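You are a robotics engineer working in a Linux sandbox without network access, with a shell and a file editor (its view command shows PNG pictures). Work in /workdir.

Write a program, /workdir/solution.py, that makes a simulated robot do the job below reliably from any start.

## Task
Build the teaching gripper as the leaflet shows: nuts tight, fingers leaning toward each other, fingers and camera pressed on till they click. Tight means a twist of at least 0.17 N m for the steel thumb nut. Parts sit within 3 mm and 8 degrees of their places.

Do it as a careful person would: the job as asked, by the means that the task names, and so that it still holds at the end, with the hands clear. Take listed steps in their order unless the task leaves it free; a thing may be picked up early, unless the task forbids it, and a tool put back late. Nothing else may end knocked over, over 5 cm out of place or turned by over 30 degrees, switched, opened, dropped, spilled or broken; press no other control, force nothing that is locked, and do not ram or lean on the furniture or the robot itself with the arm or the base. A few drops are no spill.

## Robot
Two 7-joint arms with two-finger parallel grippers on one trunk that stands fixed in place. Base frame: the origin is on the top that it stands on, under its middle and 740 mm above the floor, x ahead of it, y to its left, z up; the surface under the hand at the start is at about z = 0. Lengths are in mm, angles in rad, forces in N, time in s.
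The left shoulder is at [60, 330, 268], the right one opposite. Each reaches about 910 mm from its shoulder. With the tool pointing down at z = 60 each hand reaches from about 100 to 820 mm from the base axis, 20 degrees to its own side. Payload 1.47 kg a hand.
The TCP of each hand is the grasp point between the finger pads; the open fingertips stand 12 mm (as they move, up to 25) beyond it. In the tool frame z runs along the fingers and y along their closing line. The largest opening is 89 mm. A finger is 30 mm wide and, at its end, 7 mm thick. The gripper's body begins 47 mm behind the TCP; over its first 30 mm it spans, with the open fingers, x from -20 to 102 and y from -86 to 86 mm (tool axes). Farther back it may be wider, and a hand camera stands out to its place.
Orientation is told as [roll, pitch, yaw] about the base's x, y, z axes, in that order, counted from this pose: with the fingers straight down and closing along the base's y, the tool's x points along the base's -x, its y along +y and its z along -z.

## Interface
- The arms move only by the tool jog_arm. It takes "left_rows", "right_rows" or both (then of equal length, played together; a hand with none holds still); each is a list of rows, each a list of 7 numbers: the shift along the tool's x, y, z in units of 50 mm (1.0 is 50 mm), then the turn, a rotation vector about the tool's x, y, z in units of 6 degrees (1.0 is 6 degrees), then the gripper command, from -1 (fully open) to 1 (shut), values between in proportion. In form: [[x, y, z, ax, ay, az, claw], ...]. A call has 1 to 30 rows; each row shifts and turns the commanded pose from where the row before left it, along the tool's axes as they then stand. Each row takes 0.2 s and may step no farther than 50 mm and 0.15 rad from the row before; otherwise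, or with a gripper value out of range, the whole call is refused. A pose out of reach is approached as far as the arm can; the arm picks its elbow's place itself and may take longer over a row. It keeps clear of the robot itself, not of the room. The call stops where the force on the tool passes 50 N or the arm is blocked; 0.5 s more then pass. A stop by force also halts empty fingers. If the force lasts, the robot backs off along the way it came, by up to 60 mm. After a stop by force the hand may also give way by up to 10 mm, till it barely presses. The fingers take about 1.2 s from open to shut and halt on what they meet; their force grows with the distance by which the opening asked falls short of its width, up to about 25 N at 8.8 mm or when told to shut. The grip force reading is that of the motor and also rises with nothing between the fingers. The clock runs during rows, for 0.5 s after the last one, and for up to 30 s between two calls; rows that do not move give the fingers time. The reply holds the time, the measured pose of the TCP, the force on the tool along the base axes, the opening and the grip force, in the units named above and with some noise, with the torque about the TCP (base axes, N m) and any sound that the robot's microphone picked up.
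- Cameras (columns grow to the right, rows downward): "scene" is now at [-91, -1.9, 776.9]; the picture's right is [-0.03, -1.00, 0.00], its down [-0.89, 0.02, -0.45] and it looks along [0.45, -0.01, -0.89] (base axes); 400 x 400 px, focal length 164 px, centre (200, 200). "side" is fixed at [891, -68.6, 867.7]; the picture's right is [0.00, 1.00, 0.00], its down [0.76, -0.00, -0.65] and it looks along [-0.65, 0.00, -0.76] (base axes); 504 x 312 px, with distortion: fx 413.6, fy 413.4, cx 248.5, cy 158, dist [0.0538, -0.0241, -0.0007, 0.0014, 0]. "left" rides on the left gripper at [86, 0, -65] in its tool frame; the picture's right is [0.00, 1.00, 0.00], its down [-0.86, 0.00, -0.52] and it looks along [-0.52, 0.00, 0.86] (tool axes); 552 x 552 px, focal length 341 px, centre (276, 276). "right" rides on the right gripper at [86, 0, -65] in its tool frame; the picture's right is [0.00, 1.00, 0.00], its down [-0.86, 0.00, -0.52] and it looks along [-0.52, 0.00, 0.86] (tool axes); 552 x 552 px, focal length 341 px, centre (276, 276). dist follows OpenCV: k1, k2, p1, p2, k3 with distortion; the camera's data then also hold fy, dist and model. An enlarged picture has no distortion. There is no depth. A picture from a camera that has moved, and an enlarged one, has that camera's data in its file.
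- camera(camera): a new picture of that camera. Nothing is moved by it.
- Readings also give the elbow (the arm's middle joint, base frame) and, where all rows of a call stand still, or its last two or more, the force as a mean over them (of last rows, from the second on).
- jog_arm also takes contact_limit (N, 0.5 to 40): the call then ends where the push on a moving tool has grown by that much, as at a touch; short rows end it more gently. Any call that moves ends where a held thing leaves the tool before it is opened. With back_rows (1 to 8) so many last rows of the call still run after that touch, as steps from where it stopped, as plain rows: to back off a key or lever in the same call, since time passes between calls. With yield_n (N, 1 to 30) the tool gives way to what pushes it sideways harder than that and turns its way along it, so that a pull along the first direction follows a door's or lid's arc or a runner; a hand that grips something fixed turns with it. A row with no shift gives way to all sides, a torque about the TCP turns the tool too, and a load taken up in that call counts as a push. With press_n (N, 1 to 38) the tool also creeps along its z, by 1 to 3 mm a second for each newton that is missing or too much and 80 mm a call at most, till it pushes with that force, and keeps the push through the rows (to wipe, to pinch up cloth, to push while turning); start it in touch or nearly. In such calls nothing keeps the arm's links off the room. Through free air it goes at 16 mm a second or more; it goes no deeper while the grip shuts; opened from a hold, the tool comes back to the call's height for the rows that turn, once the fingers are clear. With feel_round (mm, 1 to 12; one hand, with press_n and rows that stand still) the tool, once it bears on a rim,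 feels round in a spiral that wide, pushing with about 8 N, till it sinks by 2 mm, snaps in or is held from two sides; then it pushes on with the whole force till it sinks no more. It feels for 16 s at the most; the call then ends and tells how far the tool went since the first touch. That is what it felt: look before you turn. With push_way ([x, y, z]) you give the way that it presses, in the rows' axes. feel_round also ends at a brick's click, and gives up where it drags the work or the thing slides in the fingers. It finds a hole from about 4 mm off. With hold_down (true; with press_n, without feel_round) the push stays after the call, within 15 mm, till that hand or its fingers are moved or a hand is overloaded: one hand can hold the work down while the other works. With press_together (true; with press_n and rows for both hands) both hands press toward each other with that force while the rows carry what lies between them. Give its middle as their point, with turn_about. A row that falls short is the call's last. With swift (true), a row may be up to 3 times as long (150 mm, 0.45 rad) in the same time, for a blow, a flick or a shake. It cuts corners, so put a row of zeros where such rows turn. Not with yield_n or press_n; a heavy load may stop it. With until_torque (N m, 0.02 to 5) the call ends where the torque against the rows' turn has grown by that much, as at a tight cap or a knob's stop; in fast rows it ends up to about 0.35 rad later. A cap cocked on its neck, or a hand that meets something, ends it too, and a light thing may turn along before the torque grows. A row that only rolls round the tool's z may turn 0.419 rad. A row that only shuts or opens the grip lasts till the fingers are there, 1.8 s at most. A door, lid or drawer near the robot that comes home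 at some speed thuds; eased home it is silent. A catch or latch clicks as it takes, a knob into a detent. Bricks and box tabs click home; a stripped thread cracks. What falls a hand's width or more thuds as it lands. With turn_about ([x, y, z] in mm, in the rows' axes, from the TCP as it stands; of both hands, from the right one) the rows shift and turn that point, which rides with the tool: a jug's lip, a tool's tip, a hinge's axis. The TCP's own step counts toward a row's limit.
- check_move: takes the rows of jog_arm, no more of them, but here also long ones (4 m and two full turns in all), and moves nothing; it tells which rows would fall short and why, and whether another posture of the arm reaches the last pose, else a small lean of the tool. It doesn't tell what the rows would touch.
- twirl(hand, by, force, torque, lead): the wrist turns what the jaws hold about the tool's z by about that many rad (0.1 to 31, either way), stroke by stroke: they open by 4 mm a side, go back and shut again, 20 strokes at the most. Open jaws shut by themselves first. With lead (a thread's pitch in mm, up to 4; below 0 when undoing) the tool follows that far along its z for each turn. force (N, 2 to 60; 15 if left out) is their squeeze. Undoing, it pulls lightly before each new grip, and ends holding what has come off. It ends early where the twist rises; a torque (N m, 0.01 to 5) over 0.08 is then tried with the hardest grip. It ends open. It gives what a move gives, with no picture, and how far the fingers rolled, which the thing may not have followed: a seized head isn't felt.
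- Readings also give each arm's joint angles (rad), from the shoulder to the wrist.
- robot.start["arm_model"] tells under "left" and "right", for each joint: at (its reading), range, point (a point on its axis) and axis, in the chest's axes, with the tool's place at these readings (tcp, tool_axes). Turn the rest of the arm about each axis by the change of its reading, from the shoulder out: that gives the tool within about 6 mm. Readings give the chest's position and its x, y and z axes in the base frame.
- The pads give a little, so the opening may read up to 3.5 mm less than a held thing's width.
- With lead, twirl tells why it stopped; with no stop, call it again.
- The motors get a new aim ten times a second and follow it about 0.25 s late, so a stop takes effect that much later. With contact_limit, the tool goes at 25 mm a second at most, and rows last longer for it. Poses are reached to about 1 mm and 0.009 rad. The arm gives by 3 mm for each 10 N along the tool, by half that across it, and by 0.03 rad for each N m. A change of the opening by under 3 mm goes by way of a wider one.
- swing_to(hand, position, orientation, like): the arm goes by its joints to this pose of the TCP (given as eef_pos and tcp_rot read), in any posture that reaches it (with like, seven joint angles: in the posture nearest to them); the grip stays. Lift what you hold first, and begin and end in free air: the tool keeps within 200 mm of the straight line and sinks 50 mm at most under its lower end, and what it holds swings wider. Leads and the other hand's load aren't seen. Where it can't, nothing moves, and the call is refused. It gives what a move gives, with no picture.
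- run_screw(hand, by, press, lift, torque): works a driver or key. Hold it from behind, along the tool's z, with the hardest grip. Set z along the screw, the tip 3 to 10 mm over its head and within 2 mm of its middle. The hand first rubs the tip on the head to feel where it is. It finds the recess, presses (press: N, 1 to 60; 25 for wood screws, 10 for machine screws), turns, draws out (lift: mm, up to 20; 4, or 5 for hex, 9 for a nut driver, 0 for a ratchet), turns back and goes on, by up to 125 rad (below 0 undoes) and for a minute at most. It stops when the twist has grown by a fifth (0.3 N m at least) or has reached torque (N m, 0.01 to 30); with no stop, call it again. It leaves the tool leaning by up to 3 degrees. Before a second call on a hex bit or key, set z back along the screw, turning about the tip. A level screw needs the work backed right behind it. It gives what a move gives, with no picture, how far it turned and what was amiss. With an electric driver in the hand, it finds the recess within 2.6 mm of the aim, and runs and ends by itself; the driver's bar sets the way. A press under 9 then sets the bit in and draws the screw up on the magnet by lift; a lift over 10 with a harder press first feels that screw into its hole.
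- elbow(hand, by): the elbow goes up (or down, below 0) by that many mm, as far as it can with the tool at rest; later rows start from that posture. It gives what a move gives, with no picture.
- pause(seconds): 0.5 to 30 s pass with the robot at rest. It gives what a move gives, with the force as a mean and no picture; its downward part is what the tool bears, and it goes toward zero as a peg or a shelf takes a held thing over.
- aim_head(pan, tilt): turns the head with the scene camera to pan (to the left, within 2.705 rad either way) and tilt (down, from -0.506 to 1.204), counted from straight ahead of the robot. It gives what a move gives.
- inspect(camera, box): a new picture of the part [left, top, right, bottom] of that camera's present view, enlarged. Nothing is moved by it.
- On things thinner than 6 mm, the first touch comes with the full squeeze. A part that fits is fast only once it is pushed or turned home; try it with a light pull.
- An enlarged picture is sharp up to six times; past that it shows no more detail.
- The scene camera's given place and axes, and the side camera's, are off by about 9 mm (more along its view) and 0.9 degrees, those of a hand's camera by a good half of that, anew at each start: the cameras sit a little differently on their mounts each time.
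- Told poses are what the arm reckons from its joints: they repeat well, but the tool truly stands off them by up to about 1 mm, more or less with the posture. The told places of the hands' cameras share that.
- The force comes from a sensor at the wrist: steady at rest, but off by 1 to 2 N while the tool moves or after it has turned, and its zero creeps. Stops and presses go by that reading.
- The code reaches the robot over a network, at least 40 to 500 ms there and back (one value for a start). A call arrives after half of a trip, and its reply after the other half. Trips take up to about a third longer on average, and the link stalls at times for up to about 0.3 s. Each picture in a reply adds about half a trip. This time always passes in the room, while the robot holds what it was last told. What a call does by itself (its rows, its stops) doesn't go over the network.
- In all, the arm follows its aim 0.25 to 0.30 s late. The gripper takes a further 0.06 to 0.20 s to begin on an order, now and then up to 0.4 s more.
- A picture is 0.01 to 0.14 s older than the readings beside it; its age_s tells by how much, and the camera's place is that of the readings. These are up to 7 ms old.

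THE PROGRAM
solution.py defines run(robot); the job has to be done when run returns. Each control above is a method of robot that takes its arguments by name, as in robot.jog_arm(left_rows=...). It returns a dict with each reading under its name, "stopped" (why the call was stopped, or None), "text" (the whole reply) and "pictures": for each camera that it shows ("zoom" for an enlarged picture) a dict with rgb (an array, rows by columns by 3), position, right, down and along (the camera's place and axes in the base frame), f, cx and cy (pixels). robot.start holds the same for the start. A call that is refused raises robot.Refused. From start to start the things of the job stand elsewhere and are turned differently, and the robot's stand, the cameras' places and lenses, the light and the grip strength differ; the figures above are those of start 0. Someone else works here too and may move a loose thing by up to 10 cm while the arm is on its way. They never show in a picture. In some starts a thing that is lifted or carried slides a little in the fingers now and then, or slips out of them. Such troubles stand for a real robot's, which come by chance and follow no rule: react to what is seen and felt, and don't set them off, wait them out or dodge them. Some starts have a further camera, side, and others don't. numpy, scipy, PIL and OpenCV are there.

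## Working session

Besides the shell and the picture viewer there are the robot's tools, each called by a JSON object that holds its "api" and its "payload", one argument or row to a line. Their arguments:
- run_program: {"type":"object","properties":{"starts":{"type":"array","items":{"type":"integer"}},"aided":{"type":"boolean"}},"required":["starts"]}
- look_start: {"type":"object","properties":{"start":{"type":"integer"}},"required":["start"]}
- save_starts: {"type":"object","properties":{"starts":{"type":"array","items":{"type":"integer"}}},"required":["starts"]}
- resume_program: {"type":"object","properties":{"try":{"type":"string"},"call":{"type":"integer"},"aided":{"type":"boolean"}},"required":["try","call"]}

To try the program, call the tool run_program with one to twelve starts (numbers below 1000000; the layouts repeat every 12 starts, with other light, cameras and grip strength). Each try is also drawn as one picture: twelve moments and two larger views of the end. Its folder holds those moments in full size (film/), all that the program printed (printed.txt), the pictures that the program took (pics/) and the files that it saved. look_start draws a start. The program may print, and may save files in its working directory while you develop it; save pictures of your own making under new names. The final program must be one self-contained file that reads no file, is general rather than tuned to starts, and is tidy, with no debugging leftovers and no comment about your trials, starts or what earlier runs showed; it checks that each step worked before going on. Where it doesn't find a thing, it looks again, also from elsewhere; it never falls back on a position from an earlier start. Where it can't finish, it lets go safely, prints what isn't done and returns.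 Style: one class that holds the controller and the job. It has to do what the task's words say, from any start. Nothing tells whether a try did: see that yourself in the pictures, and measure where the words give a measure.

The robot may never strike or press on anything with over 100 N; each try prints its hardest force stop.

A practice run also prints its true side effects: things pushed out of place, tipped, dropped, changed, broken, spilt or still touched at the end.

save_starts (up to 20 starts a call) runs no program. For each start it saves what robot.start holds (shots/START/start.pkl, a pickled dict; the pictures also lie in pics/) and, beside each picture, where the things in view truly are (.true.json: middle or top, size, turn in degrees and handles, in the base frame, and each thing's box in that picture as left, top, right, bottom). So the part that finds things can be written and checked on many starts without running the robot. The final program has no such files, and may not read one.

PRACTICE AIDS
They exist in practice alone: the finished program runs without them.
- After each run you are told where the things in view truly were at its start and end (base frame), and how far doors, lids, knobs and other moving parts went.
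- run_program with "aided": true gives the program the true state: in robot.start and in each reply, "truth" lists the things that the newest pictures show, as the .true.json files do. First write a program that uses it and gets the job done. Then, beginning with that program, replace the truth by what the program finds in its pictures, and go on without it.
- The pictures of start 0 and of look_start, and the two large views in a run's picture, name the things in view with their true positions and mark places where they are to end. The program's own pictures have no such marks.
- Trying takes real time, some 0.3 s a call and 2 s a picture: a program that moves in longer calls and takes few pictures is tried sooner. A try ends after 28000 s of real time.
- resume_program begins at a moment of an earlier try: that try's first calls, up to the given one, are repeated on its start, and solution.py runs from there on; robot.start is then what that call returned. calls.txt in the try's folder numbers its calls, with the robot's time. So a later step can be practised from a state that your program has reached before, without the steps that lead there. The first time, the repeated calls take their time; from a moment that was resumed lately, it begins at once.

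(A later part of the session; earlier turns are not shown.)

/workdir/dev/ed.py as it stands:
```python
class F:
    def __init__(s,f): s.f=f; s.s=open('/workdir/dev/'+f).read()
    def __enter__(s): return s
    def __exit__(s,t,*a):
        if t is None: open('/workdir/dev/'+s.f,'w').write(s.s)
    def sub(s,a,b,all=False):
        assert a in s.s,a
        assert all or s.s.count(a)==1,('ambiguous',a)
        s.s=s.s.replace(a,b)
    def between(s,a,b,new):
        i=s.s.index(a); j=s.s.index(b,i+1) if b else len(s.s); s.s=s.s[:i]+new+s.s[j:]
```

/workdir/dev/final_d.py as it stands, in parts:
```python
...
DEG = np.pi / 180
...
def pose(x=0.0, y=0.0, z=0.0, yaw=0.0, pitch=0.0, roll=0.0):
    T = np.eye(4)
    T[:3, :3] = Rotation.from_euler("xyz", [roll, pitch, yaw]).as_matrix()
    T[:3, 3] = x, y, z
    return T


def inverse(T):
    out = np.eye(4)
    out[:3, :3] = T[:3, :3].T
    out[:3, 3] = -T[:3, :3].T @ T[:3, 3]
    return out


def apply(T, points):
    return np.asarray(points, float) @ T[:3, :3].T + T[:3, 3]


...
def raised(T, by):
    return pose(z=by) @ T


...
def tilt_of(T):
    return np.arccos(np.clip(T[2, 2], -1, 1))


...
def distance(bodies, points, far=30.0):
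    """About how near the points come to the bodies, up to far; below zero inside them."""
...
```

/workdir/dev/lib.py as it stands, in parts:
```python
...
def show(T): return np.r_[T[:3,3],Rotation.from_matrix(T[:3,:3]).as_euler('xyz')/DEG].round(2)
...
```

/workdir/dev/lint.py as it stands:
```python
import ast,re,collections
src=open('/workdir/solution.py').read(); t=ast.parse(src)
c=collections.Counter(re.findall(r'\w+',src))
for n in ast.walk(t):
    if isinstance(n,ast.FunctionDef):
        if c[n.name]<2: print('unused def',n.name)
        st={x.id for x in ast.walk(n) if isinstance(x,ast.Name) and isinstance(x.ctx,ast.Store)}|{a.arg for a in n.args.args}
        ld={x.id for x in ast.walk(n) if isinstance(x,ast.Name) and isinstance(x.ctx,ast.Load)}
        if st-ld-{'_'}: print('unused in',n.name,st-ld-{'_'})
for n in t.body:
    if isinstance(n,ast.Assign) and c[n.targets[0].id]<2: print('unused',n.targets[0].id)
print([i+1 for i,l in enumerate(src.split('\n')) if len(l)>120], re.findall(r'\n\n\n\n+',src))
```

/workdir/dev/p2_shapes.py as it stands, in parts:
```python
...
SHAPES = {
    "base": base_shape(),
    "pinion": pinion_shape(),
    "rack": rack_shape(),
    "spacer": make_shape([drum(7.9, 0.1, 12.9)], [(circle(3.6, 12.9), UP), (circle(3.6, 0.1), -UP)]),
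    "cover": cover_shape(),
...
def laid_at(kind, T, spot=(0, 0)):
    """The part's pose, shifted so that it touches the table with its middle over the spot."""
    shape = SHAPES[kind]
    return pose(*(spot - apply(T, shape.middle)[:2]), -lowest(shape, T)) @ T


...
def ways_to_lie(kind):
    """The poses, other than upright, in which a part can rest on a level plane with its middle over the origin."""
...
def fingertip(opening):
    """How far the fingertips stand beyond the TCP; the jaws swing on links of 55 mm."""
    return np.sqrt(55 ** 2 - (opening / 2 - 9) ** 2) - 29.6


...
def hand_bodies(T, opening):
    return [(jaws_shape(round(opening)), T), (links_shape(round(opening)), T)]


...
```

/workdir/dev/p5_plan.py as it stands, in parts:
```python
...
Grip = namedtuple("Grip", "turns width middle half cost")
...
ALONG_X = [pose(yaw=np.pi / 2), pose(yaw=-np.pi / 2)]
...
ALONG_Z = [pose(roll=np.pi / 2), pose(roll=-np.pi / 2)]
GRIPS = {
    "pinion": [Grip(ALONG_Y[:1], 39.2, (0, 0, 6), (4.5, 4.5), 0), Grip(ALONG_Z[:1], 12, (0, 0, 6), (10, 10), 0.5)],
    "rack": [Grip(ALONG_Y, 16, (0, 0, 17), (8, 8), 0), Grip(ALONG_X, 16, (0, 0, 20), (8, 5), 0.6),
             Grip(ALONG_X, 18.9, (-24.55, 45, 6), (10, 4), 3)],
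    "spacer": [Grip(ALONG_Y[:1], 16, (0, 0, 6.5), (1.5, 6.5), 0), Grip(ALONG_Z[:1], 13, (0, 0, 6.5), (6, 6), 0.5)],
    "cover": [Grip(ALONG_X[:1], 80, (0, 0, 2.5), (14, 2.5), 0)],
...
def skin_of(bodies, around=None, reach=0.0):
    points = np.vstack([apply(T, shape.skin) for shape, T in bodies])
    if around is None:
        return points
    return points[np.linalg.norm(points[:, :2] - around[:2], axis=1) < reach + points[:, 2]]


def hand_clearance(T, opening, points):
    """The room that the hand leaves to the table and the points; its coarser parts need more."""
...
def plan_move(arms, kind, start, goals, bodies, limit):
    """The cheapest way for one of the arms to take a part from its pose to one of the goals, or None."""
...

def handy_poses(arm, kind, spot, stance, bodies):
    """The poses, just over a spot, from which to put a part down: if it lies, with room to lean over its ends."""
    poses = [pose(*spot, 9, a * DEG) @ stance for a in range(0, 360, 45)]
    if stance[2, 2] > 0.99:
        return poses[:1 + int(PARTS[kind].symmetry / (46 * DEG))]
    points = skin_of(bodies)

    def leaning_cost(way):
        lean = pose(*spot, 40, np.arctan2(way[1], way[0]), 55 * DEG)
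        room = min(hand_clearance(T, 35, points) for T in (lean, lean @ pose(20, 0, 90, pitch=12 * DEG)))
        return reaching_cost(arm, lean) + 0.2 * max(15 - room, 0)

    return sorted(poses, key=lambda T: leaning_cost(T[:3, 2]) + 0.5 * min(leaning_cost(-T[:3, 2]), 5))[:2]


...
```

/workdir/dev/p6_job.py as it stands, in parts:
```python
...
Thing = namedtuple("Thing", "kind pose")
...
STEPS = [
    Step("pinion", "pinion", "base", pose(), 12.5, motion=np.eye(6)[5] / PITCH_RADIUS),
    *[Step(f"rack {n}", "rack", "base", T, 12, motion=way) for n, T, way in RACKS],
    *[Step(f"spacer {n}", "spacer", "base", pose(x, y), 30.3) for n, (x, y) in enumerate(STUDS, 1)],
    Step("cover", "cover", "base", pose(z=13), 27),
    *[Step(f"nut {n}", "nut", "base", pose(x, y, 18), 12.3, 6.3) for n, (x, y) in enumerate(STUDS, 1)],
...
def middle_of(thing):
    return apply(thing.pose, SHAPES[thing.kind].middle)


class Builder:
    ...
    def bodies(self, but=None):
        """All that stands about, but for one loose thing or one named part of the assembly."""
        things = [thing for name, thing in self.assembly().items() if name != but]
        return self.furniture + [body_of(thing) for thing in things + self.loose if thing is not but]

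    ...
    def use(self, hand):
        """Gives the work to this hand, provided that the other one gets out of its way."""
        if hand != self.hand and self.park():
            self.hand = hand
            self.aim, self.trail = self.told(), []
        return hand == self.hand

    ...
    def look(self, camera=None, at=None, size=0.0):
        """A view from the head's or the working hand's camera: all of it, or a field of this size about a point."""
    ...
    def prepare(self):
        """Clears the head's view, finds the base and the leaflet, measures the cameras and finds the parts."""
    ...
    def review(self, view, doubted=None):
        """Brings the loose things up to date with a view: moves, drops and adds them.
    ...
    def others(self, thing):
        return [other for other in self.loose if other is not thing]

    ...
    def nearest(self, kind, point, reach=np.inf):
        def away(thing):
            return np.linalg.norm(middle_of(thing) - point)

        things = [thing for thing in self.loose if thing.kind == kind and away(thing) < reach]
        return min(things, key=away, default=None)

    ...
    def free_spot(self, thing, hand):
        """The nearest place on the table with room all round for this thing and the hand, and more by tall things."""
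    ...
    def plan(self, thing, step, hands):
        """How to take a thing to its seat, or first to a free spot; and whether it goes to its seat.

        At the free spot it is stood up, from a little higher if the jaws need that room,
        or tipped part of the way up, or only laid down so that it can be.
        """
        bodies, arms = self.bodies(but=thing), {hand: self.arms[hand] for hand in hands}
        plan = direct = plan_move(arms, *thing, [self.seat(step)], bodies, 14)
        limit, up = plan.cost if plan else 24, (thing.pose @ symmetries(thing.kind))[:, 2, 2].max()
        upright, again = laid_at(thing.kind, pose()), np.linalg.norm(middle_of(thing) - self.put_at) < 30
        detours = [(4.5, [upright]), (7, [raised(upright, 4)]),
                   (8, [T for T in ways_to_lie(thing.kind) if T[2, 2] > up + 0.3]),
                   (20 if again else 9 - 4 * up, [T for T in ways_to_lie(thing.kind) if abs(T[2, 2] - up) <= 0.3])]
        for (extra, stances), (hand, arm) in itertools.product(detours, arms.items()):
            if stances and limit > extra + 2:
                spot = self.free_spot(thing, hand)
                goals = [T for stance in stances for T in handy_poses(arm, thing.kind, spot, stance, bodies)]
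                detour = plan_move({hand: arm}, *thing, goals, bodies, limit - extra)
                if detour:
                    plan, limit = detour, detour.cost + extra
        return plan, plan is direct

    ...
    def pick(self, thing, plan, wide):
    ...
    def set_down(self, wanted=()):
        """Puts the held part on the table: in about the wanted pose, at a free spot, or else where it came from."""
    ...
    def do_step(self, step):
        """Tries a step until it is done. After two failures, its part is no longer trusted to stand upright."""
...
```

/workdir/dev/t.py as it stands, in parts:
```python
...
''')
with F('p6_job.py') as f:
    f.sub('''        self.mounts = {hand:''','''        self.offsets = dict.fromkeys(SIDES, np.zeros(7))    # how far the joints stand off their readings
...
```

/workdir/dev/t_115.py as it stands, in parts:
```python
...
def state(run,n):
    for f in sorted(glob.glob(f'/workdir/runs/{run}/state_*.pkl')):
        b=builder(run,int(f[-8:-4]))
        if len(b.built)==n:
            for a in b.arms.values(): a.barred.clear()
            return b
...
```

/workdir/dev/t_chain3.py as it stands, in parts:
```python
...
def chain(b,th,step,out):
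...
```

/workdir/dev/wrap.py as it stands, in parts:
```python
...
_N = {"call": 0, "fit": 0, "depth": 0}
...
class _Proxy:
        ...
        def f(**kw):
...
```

```bash
cd /workdir/dev; grep -n '"rack":' -A4 p2_shapes.py | head -8 | cut -c1-160; grep -n "def ways_to_lie" -A22 p2_shapes.py | cut -c1-150; cat > t_rack.py <<'E'
from t_chain3 import *
b=state('021_start78',1); step=STEPS[1]
things=sorted((t for t in b.loose if t.kind==step.kind),key=b.urgency,reverse=True); b.loose=b.others(things[0]); bodies=b.bodies()
print(SHAPES['rack'].middle)
arm=b.arms['left']
for W in ways_to_lie('rack'):
    print('way',W[2].round(2),'mid z',apply(W,SHAPES['rack'].middle)[2].round(1))
    T=raised(handy_poses(arm,'rack',(360,359),W,bodies)[0],-9)
    up=laid_at('rack',pose())
    for name,stances in [('up',[up]),('up4',[raised(up,4)]),('up10',[raised(up,10)])]+[(f'w{i}',[V]) for i,V in enumerate(ways_to_lie('rack')) if V is not W]:
        goals=[G for s in stances for G in handy_poses(arm,'rack',(360,359),s,bodies)]
        p=plan_move({'left':arm},'rack',T,goals,bodies,16)
        print('  ',name,p and (round(p.cost,1),p.grasp.width,round(tilt_of(p.pick)/DEG),round(tilt_of(p.place)/DEG),show(p.grasp.pose)),flush=True)
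E
timeout 300 python t_rack.py
```

```text
64:    "rack": rack_shape(),
65-    "spacer": make_shape([drum(7.9, 0.1, 12.9)], [(circle(3.6, 12.9), UP), (circle(3.6, 0.1), -UP)]),
66-    "cover": cover_shape(),
67-    "nut": make_shape([drum(9, 0, 4.9), drum(12.3, 4.9, 16)], [(circle(3.5, 16), UP), (circle(3.5, 0), -UP)]),
68-    "finger": make_shape([box(-11, 11, -12, 12, 0, 19.8, 0.6), tenon(7, 4, 50, 68, y=13),
--
86:    "rack": Part(2 * np.pi, 4 * DEG, 0.5, 0.56, [(-0.7, 0.5), (-0.3, 0.0), (0.08, 0.5)]),
87-    "spacer": Part(0.0, 1.0, 0.62, 0.68, [(-1.2, 0.1), (-0.45, 0.0), (0.32, 0.9)]),
117:def ways_to_lie(kind):
118-    """The poses, other than upright, in which a part can rest on a level plane with its middle over the origin."""
119-    shape = SHAPES[kind]
120-    sides, centre = ConvexHull(shape.corners).equations, shape.skin.mean(0)
121-    heights = -(sides[:, :3] @ centre + sides[:, 3])
122-    taken, ways = [-UP], []
123-    for side, height in sorted(zip(sides, heights), key=lambda pair: pair[1]):
124-        stable = (sides[:, :3] @ (centre + height * side[:3]) + sides[:, 3]).max() < 0.05 and height < 25
125-        if stable and (symmetries(kind)[:, :3, :3] @ side[:3] @ np.transpose(taken)).max() < np.cos(9 * DEG):
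126-            T = pose()
127-            T[:3, :3] = Rotation.align_vectors([-UP], [side[:3]])[0].as_matrix()
128-            taken.append(side[:3])
129-            ways.append(laid_at(kind, T))
130-    return ways
131-
132-
133-def all_stances(kind):
134-    turns = np.arange(0, 2 * np.pi, min(PARTS[kind].turn_step, 12 * DEG))
135-    return np.array([*upright_stances(kind), *[pose(yaw=a) @ T for T in ways_to_lie(kind) for a in turns]])
136-
137-
138-# ---------------------------------------------------------------- the robot's own shapes
139-
[-13.     36.344  20.   ]
way [ 0.71  0.   -0.71 32.18] mid z 8.9
   up None
   up4 None
   up10 None
   w1 None
   w2 (np.float64(2.3), 16, 15, 30, array([ 13.33,  -0.  ,   9.3 , 180.  , -60.  ,  -0.  ]))
way [-0.95 -0.31  0.    9.96] mid z 11.2
   up None
   up4 None
   up10 None
   w0 None
   w2 None
way [ 1.  0.  0. 34.] mid z 21.0
   up (np.float64(4.1), 16, 60, 30, array([  7.7 ,  -0.  ,  30.33,   0.  , -30.  , 180.  ]))
   up4 (np.float64(4.1), 16, 60, 30, array([  7.7 ,  -0.  ,  30.33,   0.  , -30.  , 180.  ]))
   up10 (np.float64(4.0), 16, 45, 45, array([ 10.88,  -0.  ,  27.88,   0.  , -45.  , 180.  ]))
   w0 (np.float64(2.4), 16, 30, 15, array([ 13.33,  -0.  ,   9.3 , 180.  , -60.  ,  -0.  ]))
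   w1 None
```

```bash
cd /workdir/dev; grep -n "def rack_shape" -A10 p2_shapes.py | cut -c1-160; grep -n "def fingertip" -A4 p*.py | cut -c1-160; cat > t_rack2.py <<'E'
from t_chain3 import *
W=ways_to_lie('rack')[1]; U=raised(laid_at('rack',pose()),9); far=np.array([[9999.,0,0]])
grip=GRIPS['rack'][0]
face = np.array(list(itertools.product(np.linspace(-1, 1, 7), [0], np.linspace(-1, 1, 9))))*[8,0,8]
for pitch in (-75,-68,-60,-52,-45,-30):
  for turn,sg in ((pose(),1),(pose(yaw=np.pi),-1)):
    rows=[]
    for aside in range(-20,21,2):
      for depth in (-5,-3,-1,1,2.4,4,7):
        T = pose(pitch=sg*pitch * DEG) @ pose(aside, 0, -depth)
        x, _, z = apply(inverse(T), face).T
        share = ((np.abs(x) < 14.1) & (z > 1.9)).mean()
        G=pose(*grip.middle) @ turn @ T @ pose(z=fingertip(16))
        a=hand_clearance(W@G,21,far); c=hand_clearance(U@G,21,far); d=distance(hand_bodies(G,19),SHAPES['rack'].skin)
        if a>0.6 and c>0.6 and d>0: rows.append((round(share,2),aside,depth,round(a,1),round(c,1),round(d,1),round(tilt_of(W@G)/DEG),round(tilt_of(U@G)/DEG)))
    print(pitch,sg,[tuple(map(float,r)) for r in sorted(rows)[::-1][:2]],flush=True)
E
timeout 300 python t_rack2.py
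```

```text
41:def rack_shape():
42-    teeth = [moved(tooth(-20.7, -15.1, 2.8, 0.75, 11.7), pose(y=50 + (i - 4.5) * TOOTH_ANGLE * PITCH_RADIUS))
43-             for i in range(9)]
44-    return make_shape([box(-34, -20.7, -8, 80, 0, 11.7, 0.4), box(-20.7, 8, -8, 8, 0, 11.7, 0.4),
45-                       box(-8, 8, -8, 8, 11, 25, 0.4), tenon(6, 6, 25, 40)] + teeth)
46-
47-
48-def cover_shape():
49-    holes = [(circle(4, z, x, y), side) for x, y in STUDS for z, side in ((5, UP), (0, -UP))]
50-    slots = [(rectangle(10, 25, z, 0, y), side) for y in (50, -50) for z, side in ((5, UP), (0, -UP))]
51-    return make_shape([box(-40, 40, -106, 106, 0, 5)], holes + slots, spacing=1.5)
p2_shapes.py:144:def fingertip(opening):
p2_shapes.py-145-    """How far the fingertips stand beyond the TCP; the jaws swing on links of 55 mm."""
p2_shapes.py-146-    return np.sqrt(55 ** 2 - (opening / 2 - 9) ** 2) - 29.6
p2_shapes.py-147-
p2_shapes.py-148-
-75 1 []
-75 -1 [(0.29, -8.0, -1.0, 1.0, 4.6, 1.4, 23.0, 75.0), (0.19, -8.0, -3.0, 4.7, 5.1, 1.4, 23.0, 75.0)]
-68 1 []
-68 -1 [(0.21, -6.0, -3.0, 0.9, 18.1, 0.9, 28.0, 68.0), (0.11, -6.0, -5.0, 4.4, 18.9, 0.9, 28.0, 68.0)]
-60 1 []
-60 -1 [(0.11, -4.0, -5.0, 0.8, 26.0, 0.5, 34.0, 60.0)]
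-52 1 []
-52 -1 []
-45 1 []
-45 -1 []
-30 1 []
-30 -1 []
```

```bash
cd /workdir/dev; python - <<'E'
from ed import F
with F('p5_plan.py') as f:
    f.sub('''def handy_poses(arm, kind, spot, stance, bodies):
''','''def nearly_upright(kind, T):
    """The stance, on the way up from a lying pose, from which a part settles upright when it is let go."""
    return laid_at(kind, pose(pitch=-25 * DEG) @ pose(yaw=-np.arctan2(T[2, 1], T[2, 0])))


def handy_poses(arm, kind, spot, stance, bodies):
''')
    f.sub('''    points = skin_of(bodies)

    def leaning_cost(way):
        lean = pose(*spot, 40, np.arctan2(way[1], way[0]), 55 * DEG)
''','''    points, side = skin_of(bodies), -1 if stance[2, 2] > 0.85 else 1

    def leaning_cost(way):
        lean = pose(*spot, 40, np.arctan2(side * way[1], side * way[0]), 55 * DEG)
''')
with F('p6_job.py') as f:
    f.sub('''                   (20 if again else 9 - 4 * up, [T for T in ways_to_lie(thing.kind) if abs(T[2, 2] - up) <= 0.3])]
''','''                   (20 if again else 9 - 4 * up, [T for T in ways_to_lie(thing.kind) if abs(T[2, 2] - up) <= 0.3]),
                   (12, [nearly_upright(*thing)])]
''')
E
cat > t_rack3.py <<'E'
from t_chain3 import *
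rng=np.random.default_rng(int(sys.argv[1]))
for run,n,m in [('021_start78',1,(302,225)),('021_start76',2,(244,211)),('021_start80',1,(274,182)),('021_start81',2,(175,302)),('021_start85',1,(229,171)),('021_start77',1,(292,238))][int(sys.argv[1])::2]:
    b=state(run,n); step=STEPS[n]
    things=sorted((t for t in b.loose if t.kind==step.kind),key=b.urgency,reverse=True); b.loose=b.others(things[0])
    th=Thing('rack',laid_at('rack',pose(yaw=rng.uniform(0,6.28))@ways_to_lie('rack')[1],m)); b.loose.append(th)
    chain(b,th,step,run)
E
(timeout 200 python t_rack3.py 0 > /tmp/d1.txt 2>&1 &) ; timeout 200 python t_rack3.py 1 > /tmp/d2.txt 2>&1; sleep 5; cat /tmp/d1.txt /tmp/d2.txt; cat x_drop.py; cat mk.py; ls x_*
```

```text
021_start78 [l 6.7 18/18 360,360 up0.0] [l 8.8 18/66 360,359 up0.9] [l 3.0 25/0 SEAT] 21s
021_start76 [l 7.1 18/18 345,390 up0.0] [l 8.2 18/66 345,389 up0.9] [l 3.4 8/22 SEAT] 14s
021_start81 NOPLAN 4s
021_start77 NOPLAN 7s

_D = {"rng": None, "left": None, "done": set()}
def HOOK(b, kw):
    """dev only: opens the jaws once for each kind of part while it is carried"""
    key = b.hand + "_rows"; rows = kw[key]
    if _D["rng"] is None: _D["rng"] = np.random.default_rng(int(abs(b.mounts["left"][0, 3]) * 1e6) % 99991)
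    if KINDS is None: globals()["KINDS"] = {"spacer", "nut"} | set(_D["rng"].choice(["pinion", "rack", "cover", "finger", "tip", "camera"], 3, replace=False))
    if not b.held or b.held.kind in _D["done"] or b.held.kind not in KINDS or len(kw) > 1:
        if not b.held: _D["left"] = None
        return kw
    if _D["left"] is None: _D["left"] = _D["rng"].uniform(40, 420)
    for i, row in enumerate(rows):
        _D["left"] -= 50 * np.linalg.norm(row[:3])
        if _D["left"] < 0:
            _D["done"].add(b.held.kind); _log("INJECT", b.held.kind)
            wide = 1 - 2 * min(b.width + 5, WIDEST) / WIDEST
            b.robot._r.jog_arm(**{key: rows[:i + 1] + [r[:6] + [wide] for r in (rows[i + 1:i + 4] or [[0.] * 6])][:29 - i]}); _N["call"] += 1
            b.robot._r.jog_arm(**{key: [[0.] * 6 + [wide]] * 2}); _N["call"] += 1
            _D["stop"] = True
            return {key: [[0.] * 6 + [1.]] * 2}
    return kw
_call = Builder.call
def _call2(self, control, **a):
    r = _call(self, control, **a)
    if _D.pop("stop", None): r = dict(r, stopped="the held thing left the tool")
    return r
Builder.call = _call2
KINDS = None
"""mk.py [final] | [extra.py] [state.pkl]"""
import sys,glob,base64,zlib,re
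src=''.join(open(f).read() for f in sorted(glob.glob('/workdir/dev/p[0-9]_*.py')))
if 'final' not in sys.argv:
    res=None
    for a in sys.argv[1:]:
        if a.endswith('.pkl'): res=(int(re.search(r'state_(\d+)',a)[1]),base64.b64encode(zlib.compress(open(a,'rb').read())).decode())
    src+=open('/workdir/dev/wrap.py').read()+'\nRESUME = %r\n'%(res,)
    for a in sys.argv[1:]:
        if a.endswith('.py'): src+=open(a).read()
compile(src,'solution.py','exec')
open('/workdir/solution.py','w').write(src)
x_105.py
x_back.py
x_cal.py
x_chk.py
x_col.py
x_collect.py
x_drop.py
x_hand.py
x_mesh.py
x_prep.py
x_rack.py
x_scatter.py
```

```bash
cd /workdir/dev; cat x_scatter.py; tail -32 wrap.py; sed -i 's/^    th=Thing(.rack.,\(.*\)); b.loose.append(th)$/    while True:\n        th=Thing("rack",\1)\n        if distance([body_of(th)],skin_of(b.bodies()))>1: break/' t_rack3.py; (timeout 150 python t_rack3.py 0 > /tmp/d1.txt 2>&1 &) ; timeout 150 python t_rack3.py 1 > /tmp/d2.txt 2>&1; sleep 20; cat /tmp/d1.txt /tmp/d2.txt
```

```text
_S = {"rng": None, "left": {"spacer": 1, "nut": 2, "finger": 2, "tip": 2, "camera": 1}, "armed": False}
_pick = Builder.pick
def _pick2(b, thing, plan, wide):
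    if not _pick(b, thing, plan, wide): return False
    if not _S["armed"]: return True
    _S["armed"] = False
    if _S["rng"] is None: _S["rng"] = np.random.default_rng(int(abs(b.mounts["left"][0, 3]) * 1e6) % 99991)
    rng, back = _S["rng"], b.aim
    for _ in range(8):
        T = raised(back, rng.uniform(0, 30)) @ pose(pitch=rng.choice([-1, 1]) * rng.uniform(25, 55) * DEG, roll=rng.uniform(-25, 25) * DEG)
        if b.room_along([T], skin_of(b.bodies())) > 8 and b.reaches(T): b.jog(T); break
    _log("INJECT", b.held.kind, _show(b.aim))
    b.set_opening(b.width + 8); b.jog(back); b.set_opening(0)
    return b.still_holds()
Builder.pick = _pick2
def MAIN(b):
    if not b.bases and not b.prepare(): return "prepare"
    bad = []
    for step in STEPS:
        if step.name in b.built: continue
        _S["armed"] = _S["left"].get(step.kind, 0) > 0
        _S["left"][step.kind] = _S["left"].get(step.kind, 0) - 1
        if step.support in bad or not b.do_step(step):
            bad.append(step.name)
            if step.kind in ("pinion", "rack", "cover"): return bad
    return bad or b.centre_fingers()
_wrapfit("any_way_up", lambda *a: a)
_wrapfit("find_tumbled", lambda k, v, f, b, p: (k, pose(*p), v, f + b))
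_sight = Builder.sight
def _sighted(self, step, view=None, height=0.0):
    view = view or self.look(at=apply(self.seat(step), SHAPES[step.kind].middle), size=2 * radius_of(SHAPES[step.kind]) + 60)
    T = raised(self.seat(step, 0), height); fit = _sight(self, step, view, height)
    _save("sight", SHAPES[step.kind], T, [view], self.bodies(but=step.name), fit or Fit(T, 0, 0, 0, 0))
    return fit
Builder.sight = _sighted
def _save(who, shape, T, views, others, fit):
        b = _N["b"]; _N["fit"] += 1
        d = difference(fit.pose, T)
        _log("FIT%d" % _N["fit"], who, _name(shape), _fmt(fit), "moved", d[:3], d[3:] / DEG)
        v = views[0]
        with open("fit_%03d_%s_%s.pkl" % (_N["fit"], who, _name(shape)), "wb") as f:
            _pk.dump(dict(kind=_name(shape), T=T, fit=fit.pose, views=list(map(_pack, views)),
                          hand=b.told(), opening=b.opening(), mount=b.mounts[b.hand], held=tuple(b.held) if b.held else None,
                          others=[(_name(s), P) for s, P in others if _name(s) != "other"]), f)
def run(robot):
    p = _Proxy(robot)
    try:
        if RESUME:
            b = Builder.__new__(Builder); b.put_at, b.first_seen, b.taken_from = np.zeros(3), [], pose()
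            vars(b).update(_thaw(_pk.loads(_zl.decompress(_b64.b64decode(RESUME[1])))))
            b.robot, b.state = p, dict(robot.start); _N["call"] = RESUME[0]
        else:
            b = Builder(p)
        p.b = _N["b"] = b
        print("undone:", MAIN(b) if "MAIN" in globals() else b.build())
        print("built", len(b.built), "t", b.state["time"], "calls", _N["call"], "cpu %.0f" % _tm.process_time())
    except Exception:
        _log(_tb.format_exc()); print(_tb.format_exc()[-600:])
021_start78 [l 6.7 18/18 360,360 up0.0] [l 8.8 18/66 360,359 up0.9] [l 3.0 25/0 SEAT] 24s
021_start80 [l 7.9 18/18 345,435 up0.0] [l 8.2 18/66 345,435 up0.9] [l 3.6 12/15 SEAT] 18s
021_start85 [l 9.9 18/18 330,450 up0.0] [l 8.4 18/66 329,449 up0.9] [l 3.2 8/22 SEAT] 15s
021_start76 [l 7.1 18/18 345,390 up0.0] [l 8.2 18/66 345,389 up0.9] [l 3.4 8/22 SEAT] 24s
021_start81 NOPLAN 6s
021_start77 NOPLAN 9s
```

```bash
cd /workdir/dev; python - <<'E'
from ed import F
with F('p5_plan.py') as f:
    f.sub('''Grip(ALONG_X, 18.9, (-24.55, 45, 6), (10, 4), 3)],''','''Grip(ALONG_X, 18.9, (-24.55, 45, 6), (10, 4), 3), Grip(ALONG_Z, 12, (-26, 35, 6), (7, 14), 2)],''')
E
cat > x_lie.py <<'E'

def _lay(b, step):
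    thing = max((t for t in b.loose if t.kind == "rack"), key=b.urgency)
    b.use("left"); b.face(thing, 250); wide = b.look(); was = middle_of(thing); b.review(wide, thing); thing = b.nearest("rack", was, 120)
    W = ways_to_lie("rack")[1]; bodies = b.bodies(but=thing); spot = b.free_spot(thing, "left")
    goals = [pose(*spot, 22, a * DEG) @ W for a in range(0, 360, 45)]
    plan = plan_move({"left": b.arms["left"]}, *thing, goals, bodies, 24)
    if plan and b.pick(thing, plan, wide):
        b.set_down([plan.place @ inverse(plan.pick) @ thing.pose]); b.put_at = np.zeros(3)
        print("laid at", spot, "call", _N["call"])
def MAIN(b):
    if not b.prepare(): return "prepare"
    b.do_step(STEPS[0])
    _lay(b, STEPS[1])
    return [s.name for s in STEPS[1:3] if not b.do_step(s)]
E
python mk.py x_lie.py; (timeout 150 python t_rack3.py 1 > /tmp/d2.txt 2>&1 &)
```

```text
(no output)
```

{"api": "run_program", "payload": {
  "starts": [124,126,128],
  "aided": true
}}

```text
start 124: the program ran to its end; ended at 523 s after 205 calls; force stops 0; side effects: none; picture: runs/036_start124/film.png
truly, at the start (base frame, mm): brass pinion middle [223.0, 102.0, 6.0], turned -57.0 degrees; toothed rack middle [221.0, 266.0, 20.0], turned -87.0 degrees; toothed rack middle [295.0, 281.0, 20.0], turned -78.0 degrees; spacer middle [161.0, -172.0, 7.0], turned -108.0 degrees; spacer middle [85.0, -94.0, 7.0], turned -92.0 degrees; spacer middle [390.0, -38.0, 7.0], turned -91.0 degrees; spacer middle [269.0, -261.0, 7.0], turned -82.0 degrees; slotted cover middle [437.0, -306.0, 19.0], turned -98.0 degrees; rubber tip middle [167.0, -3.0, 12.0], turned -56.0 degrees; rubber tip middle [259.0, -66.0, 12.0], turned -110.0 degrees; steel thumb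 nut middle [199.0, -287.0, 8.0], turned -74.0 degrees; steel thumb nut middle [141.0, -239.0, 8.0], turned -92.0 degrees; steel thumb nut middle [349.0, -256.0, 8.0], turned -76.0 degrees; steel thumb nut middle [349.0, -316.0, 8.0], turned -85.0 degrees; gripper finger middle [435.0, 66.0, 34.0], turned -77.0 degrees; gripper finger middle [434.0, 201.0, 34.0], turned -119.0 degrees
truly, at the end (base frame, mm): brass pinion middle [330.0, 0.0, 51.0], turned -38.0 degrees; toothed rack middle [343.0, 14.0, 65.0], turned 90.0 degrees; toothed rack middle [317.0, -15.0, 65.0], turned -90.0 degrees; spacer middle [161.0, -172.0, 7.0], turned -108.0 degrees; spacer middle [85.0, -94.0, 7.0], turned -92.0 degrees; spacer middle [390.0, -38.0, 7.0], turned -91.0 degrees; spacer middle [269.0, -261.0, 7.0], turned -82.0 degrees; slotted cover middle [437.0, -306.0, 19.0], turned -98.0 degrees; rubber tip middle [167.0, -3.0, 12.0], turned -56.0 degrees; rubber tip middle [259.0, -66.0, 12.0], turned -110.0 degrees; steel thumb nut middle [199.0, -287.0, 8.0], turned -74.0 degrees; steel thumb nut middle [141.0, -239.0, 8.0], turned -92.0 degrees; steel thumb nut middle [349.0, -256.0, 8.0], turned -76.0 degrees; steel thumb nut middle [349.0, -316.0, 8.0], turned -85.0 degrees; gripper finger middle [435.0, 66.0, 34.0], turned -77.0 degrees; gripper finger middle [434.0, 201.0, 34.0], turned -119.0 degrees
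laid at [345. 390.] call 122
undone: []
built 3 t 522.3 calls 205 cpu 137

start 126: the program ran to its end; ended at 495 s after 210 calls; force stops 0; side effects: none; picture: runs/036_start126/film.png
truly, at the start (base frame, mm): brass pinion middle [166.0, 142.0, 6.0], turned -101.0 degrees; toothed rack middle [168.0, 297.0, 20.0], turned -75.0 degrees; toothed rack middle [289.0, 293.0, 20.0], turned -77.0 degrees; spacer middle [125.0, -85.0, 7.0], turned -61.0 degrees; spacer middle [224.0, -178.0, 7.0], turned -115.0 degrees; spacer middle [286.0, -114.0, 7.0], turned -77.0 degrees; spacer middle [264.0, -187.0, 7.0], turned -86.0 degrees; slotted cover middle [406.0, -328.0, 19.0], turned -83.0 degrees; rubber tip middle [228.0, -58.0, 12.0], turned -82.0 degrees; rubber tip middle [217.0, 82.0, 12.0], turned -106.0 degrees; steel thumb nut middle [124.0, -159.0, 8.0], turned -96.0 degrees; steel thumb nut middle [140.0, -211.0, 8.0], turned -118.0 degrees; steel thumb nut middle [326.0, -166.0, 8.0], turned -118.0 degrees; steel thumb nut middle [284.0, -316.0, 8.0], turned -71.0 degrees; gripper finger middle [444.0, 175.0, 34.0], turned -115.0 degrees; gripper finger middle [501.0, 266.0, 34.0], turned -59.0 degrees
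truly, at the end (base frame, mm): brass pinion middle [330.0, 0.0, 51.0], turned -64.0 degrees; toothed rack middle [343.0, 13.0, 65.0], turned 90.0 degrees; toothed rack middle [317.0, -14.0, 65.0], turned -90.0 degrees; spacer middle [125.0, -85.0, 7.0], turned -61.0 degrees; spacer middle [224.0, -178.0, 7.0], turned -115.0 degrees; spacer middle [286.0, -114.0, 7.0], turned -77.0 degrees; spacer middle [264.0, -187.0, 7.0], turned -86.0 degrees; slotted cover middle [406.0, -328.0, 19.0], turned -83.0 degrees; rubber tip middle [228.0, -58.0, 12.0], turned -82.0 degrees; rubber tip middle [217.0, 82.0, 12.0], turned -106.0 degrees; steel thumb nut middle [124.0, -159.0, 8.0], turned -96.0 degrees; steel thumb nut middle [140.0, -211.0, 8.0], turned -118.0 degrees; steel thumb nut middle [326.0, -166.0, 8.0], turned -118.0 degrees; steel thumb nut middle [284.0, -316.0, 8.0], turned -71.0 degrees; gripper finger middle [444.0, 175.0, 34.0], turned -115.0 degrees; gripper finger middle [501.0, 266.0, 34.0], turned -59.0 degrees
undone: []
built 3 t 495.0 calls 210 cpu 139

start 128: the program ran to its end; ended at 534 s after 219 calls; force stops 0; side effects: none; picture: runs/036_start128/film.png
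truly, at the start (base frame, mm): brass pinion middle [295.0, 75.0, 6.0], turned -114.0 degrees; toothed rack middle [100.0, 175.0, 20.0], turned -115.0 degrees; toothed rack middle [279.0, 206.0, 20.0], turned -107.0 degrees; spacer middle [164.0, -202.0, 7.0], turned -69.0 degrees; spacer middle [280.0, -234.0, 7.0], turned -98.0 degrees; spacer middle [109.0, -126.0, 7.0], turned -117.0 degrees; spacer middle [159.0, -266.0, 7.0], turned -62.0 degrees; slotted cover middle [439.0, -342.0, 19.0], turned -108.0 degrees; rubber tip middle [214.0, -95.0, 12.0], turned -68.0 degrees; rubber tip middle [202.0, 73.0, 12.0], turned -78.0 degrees; steel thumb nut middle [328.0, -259.0, 8.0], turned -60.0 degrees; steel thumb nut middle [326.0, -435.0, 8.0], turned -115.0 degrees; steel thumb nut middle [222.0, -339.0, 8.0], turned -74.0 degrees; steel thumb nut middle [265.0, -285.0, 8.0], turned -111.0 degrees; gripper finger middle [383.0, 150.0, 34.0], turned -109.0 degrees; gripper finger middle [342.0, 267.0, 34.0], turned -92.0 degrees
truly, at the end (base frame, mm): brass pinion middle [280.0, -50.0, 51.0], turned 142.0 degrees; toothed rack middle [293.0, -37.0, 65.0], turned 90.0 degrees; toothed rack middle [267.0, -64.0, 65.0], turned -90.0 degrees; spacer middle [164.0, -202.0, 7.0], turned -69.0 degrees; spacer middle [280.0, -234.0, 7.0], turned -98.0 degrees; spacer middle [109.0, -126.0, 7.0], turned -117.0 degrees; spacer middle [159.0, -266.0, 7.0], turned -62.0 degrees; slotted cover middle [439.0, -342.0, 19.0], turned -108.0 degrees; rubber tip middle [214.0, -95.0, 12.0], turned -68.0 degrees; rubber tip middle [202.0, 73.0, 12.0], turned -78.0 degrees; steel thumb nut middle [328.0, -259.0, 8.0], turned -60.0 degrees; steel thumb nut middle [326.0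, -435.0, 8.0], turned -115.0 degrees; steel thumb nut middle [222.0, -339.0, 8.0], turned -74.0 degrees; steel thumb nut middle [265.0, -285.0, 8.0], turned -111.0 degrees; gripper finger middle [383.0, 150.0, 34.0], turned -109.0 degrees; gripper finger middle [342.0, 267.0, 34.0], turned -92.0 degrees
laid at [345. 435.] call 130
undone: []
built 3 t 533.5 calls 219 cpu 146
```

```bash
cd /workdir/dev; cat /tmp/d2.txt; for s in 124 128 126; do echo == $s; grep -E "<plan|<pick|<examine|>set_down|do_step|<bring" ../runs/036_start$s/log.txt | tail -n +6 | cut -c1-210 | sed 's/^ *//'; done
```

```text
021_start76 [l 4.0 3/3 345,390 up0.0] [l 8.2 18/66 345,389 up0.9] [l 3.4 8/22 SEAT] 47s
021_start81 [l 10.4 42/42 345,420 up0.0] [l 8.8 18/66 345,419 up0.9] [l 3.2 8/22 SEAT] 38s
021_start77 [l 3.6 12/12 345,434 up0.0] [l 8.2 18/66 344,434 up0.9] [l 3.6 12/15 SEAT] 56s
== 124
<do_step True cpu 13
<pick True 
>set_down ([302.2 397.2 32.0 -90.0 72.2 -162.2])
>do_step rack 1
<plan (Plan(7.6 left g[-12.2 0.0 38.1 0.0 -30.0 0.0] w16 pick[317.4 361.5 33.4 -33.0 55.8 -100.3] place[317.5 -50.9 82.7 -0.0 -30.0 -0.0]), True) cpu 9
<examine None cpu 9
<bring False cpu 28
<plan (Plan(2.7 left g[-4.0 0.0 31.9 0.0 -15.0 0.0] w16 pick[279.3 390.3 31.9 0.0 -15.0 171.8] place[325.7 -50.9 76.4 -0.0 -15.0 -0.0]), True) 
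<examine (rack, [275.2 391.1 0.4 0.2 -0.1 171.5]) cpu 8
<plan (Plan(2.7 left g[-4.0 0.0 31.9 0.0 -15.0 0.0] w16 pick[279.2 390.6 32.3 0.2 -15.1 171.4] place[325.7 -50.9 76.4 -0.0 -15.0 -0.0]), True) 
<pick True 
<bring True cpu 16
<do_step True cpu 43
>do_step rack 2
<plan (Plan(3.3 left g[1.7 -0.0 38.7 0.0 -15.0 180.0] w16 pick[237.3 229.8 38.7 -0.0 -15.0 -177.1] place[328.1 50.1 83.2 -0.0 -15.0 -0.0]), True) 
<plan (Plan(3.3 left g[1.7 -0.0 38.7 0.0 -15.0 180.0] w16 pick[237.7 229.9 38.8 -0.0 -15.0 -177.3] place[328.1 50.1 83.2 -0.0 -15.0 -0.0]), True) 
<pick True 
<bring True cpu 14
<do_step True cpu 16
== 128
<do_step True cpu 24
<pick True 
>set_down ([309.6 409.8 32.0 -90.0 72.2 -117.2])
>do_step rack 1
<plan (Plan(8.0 left g[-12.2 0.0 38.1 0.0 -30.0 0.0] w16 pick[345.0 395.6 33.7 -32.5 55.7 -55.0] place[267.7 -100.5 82.8 -0.0 -30.0 0.0]), True) cpu 9
<examine None cpu 8
<bring False cpu 27
<plan (Plan(2.7 left g[-4.0 0.0 31.9 0.0 -15.0 0.0] w16 pick[268.9 436.7 31.9 0.0 -15.0 -152.8] place[276.0 -100.5 76.5 -0.0 -15.0 0.0]), True) 
<examine (rack, [265.5 435.0 0.4 -0.0 0.1 -152.8]) cpu 7
<plan (Plan(2.7 left g[-4.0 0.0 31.9 0.0 -15.0 0.0] w16 pick[269.0 436.8 32.3 -0.0 -14.9 -152.8] place[276.0 -100.5 76.5 -0.0 -15.0 0.0]), True) 
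<pick True 
<bring True cpu 14
<do_step True cpu 41
>do_step rack 2
<plan (Plan(4.0 left g[1.7 -0.0 38.7 0.0 -15.0 180.0] w16 pick[98.0 135.7 38.7 0.0 -15.0 154.8] place[278.2 -0.1 83.3 -0.0 -15.0 0.0]), True) 
<plan (Plan(4.0 left g[1.7 -0.0 38.7 0.0 -15.0 180.0] w16 pick[98.0 136.1 38.8 -0.0 -15.0 154.6] place[278.2 -0.1 83.3 -0.0 -15.0 0.0]), True) 
<pick True 
<bring True cpu 17
<do_step True cpu 20
== 126
<do_step True cpu 14
<pick False 
>do_step rack 1
<plan (Plan(2.1 left g[0.0 0.0 35.4 0.0 0.0 180.0] w16 pick[310.7 261.1 35.3 -0.0 -0.0 -166.5] place[329.4 -50.8 80.0 0.0 0.0 179.9]), True) 
<plan (Plan(2.1 left g[0.0 0.0 35.4 0.0 0.0 180.0] w16 pick[310.7 261.2 35.4 0.0 -0.0 -166.3] place[329.4 -50.8 80.0 0.0 0.0 179.9]), True) 
<pick True 
<bring True cpu 12
<do_step True cpu 12
>do_step rack 2
<plan (Plan(4.6 left g[0.8 -0.0 34.3 0.0 -30.0 180.0] w16 pick[191.5 265.5 34.4 -0.1 -30.0 -165.1] place[328.9 49.1 78.9 -0.0 -30.0 -0.1]), True) 
<plan (Plan(4.6 left g[0.8 -0.0 34.3 0.0 -30.0 180.0] w16 pick[191.0 265.7 34.4 -0.0 -30.0 -164.8] place[328.9 49.1 78.9 -0.0 -30.0 -0.1]), True) 
<pick True 
>set_down
<bring False cpu 13
<plan (Plan(4.1 left g[10.9 0.0 27.9 0.0 45.0 0.0] w16 pick[367.1 324.0 52.7 0.1 -12.6 -0.1] place[402.6 351.2 37.3 -0.0 45.0 45.0]), False) cpu 8
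<examine (rack, [399.5 322.1 0.6 0.2 -0.6 -4.0]) cpu 7
<plan (Plan(3.3 left g[-4.8 0.0 34.8 0.0 15.0 180.0] w16 pick[394.4 322.3 35.3 -0.2 15.6 176.0] place[334.4 49.2 79.4 -0.0 15.0 -0.1]), True) 
<pick True 
<bring True cpu 30
<do_step True cpu 46
```

```bash
cd /workdir/dev; L=../runs/036_start126/log.txt; grep -B12 -m1 "<pick False" $L | sed 's/^ *//' | cut -c1-200; echo ...; grep -B12 -m1 ">set_down" $L | sed 's/^ *//' | cut -c1-200; python mk.py final; python lint.py; cp ../solution.py final_e.py; diff final_d.py final_e.py | grep -c '^[<>]'
```

```text
>review view (rack, [310.7 262.1 0.1 0.0 0.0 13.3])
>pick (rack, [310.7 261.1 -0.0 0.0 0.0 13.5]) Plan(7.9 left g[-5.8 0.0 31.3 0.0 -22.0 0.0] w16 pick[305.1 259.7 31.2 0.0 -22.0 13.5] place[382.0 328.4 37.4 -40.6 62.0 -19.3]) view
#102 jog_arm left_rows=3 t261 [307.4, 297.5, 180.2] [   0.1   -7.9 -179.8] F[-0.19, -0.22, 0.05] M[0.03, -0.02, -0.01] op 25.9 gf 0.1 
>travel [285.1 254.9 82.2 0.0 -22.0 13.5] [305.1 259.7 31.2 0.0 -22.0 13.5]
#103 SHORT of {'left_rows': 29} left hand would fall short: row 27, 28, 29 (row 27: joint 4 at its end (1 is at the shoulder); short by 10.0 mm and 0.035 rad; another posture of the arm reaches the la
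#105 SHORT of {'left_rows': 29} left hand would fall short: row 28, 29 (row 28: joint 4 at its end (1 is at the shoulder); short by 8.0 mm and 0.0 rad; another posture of the arm reaches the last pose
#108 jog_arm left_rows=9 t264 [308.1, 298.6, 339.8] [   0.1   -7.9 -179.8] F[0.0, -0.2, 0.1] M[0.03, -0.01, -0.01] op 25.9 gf 0.1 
#109 swing_to like=[0.2, -0.27, -0.1, 3.06, -1.64, 0.15, -1.2] t268 [285.0, 255.0, 339.9] [  0.1 -22.1  13.6] F[-0.9, 0.2, -0.2] M[-0.03, -0.13, -0.03] op 25.9 gf 0.1 
#110 SHORT of {'left_rows': 3} left hand would fall short: row 2, 3 (row 2: joint 4 at its end (1 is at the shoulder); short by 9.0 mm and 0.0 rad; another posture of the arm reaches the last pose)
>back_out
<back_out False 
<travel False 
<pick False 
...
>measure_seat rack 2
#154 inspect camera=left box=[89, 32, 449, 392] 
truth [('rack', [345.0, 13.0, 96.0], 90.0, 27)]
FIT29 sight pinion Fit([330.0 -1.2 44.9 -0.1 -0.1 -0.2] sc 0.77 seen 0.75 n 329) moved [ 0.42 -0.45  0.3 ] [-0.05 -0.02 -0.08]
FIT30 measure_seat base Fit([329.5 -0.8 44.9 -0.0 -0.0 -0.1] sc 0.76 seen 0.58 n 702) moved [-0.01  0.    0.23] [-0.02 -0.    0.01]
<measure_seat [329.6 49.2 44.8 0.0 0.0 179.9] 
>measure_held
#155 inspect camera=left box=[0, 204, 342, 546] 
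truth [('rack', [345.0, 13.0, 96.0], 90.0, 27)]
FIT31 held_fit rack Fit([-5.9 0.0 -41.7 -0.3 -27.5 -179.8] sc 0.80 seen 0.99 n 685) moved [-6.69  0.02 -7.53] [ 0.21 27.31  0.11]
>still_holds
#156 jog_arm left_rows=2 t367 [329.5, 49.6, 125.4] [ -0.5 -29.8   0.5] F[-0.78, 0.28, -0.61] M[-0.03, -0.1, -0.03] op 16.0 gf 27.8 
>set_down
unused def run
unused def __init__
[] []
39
```

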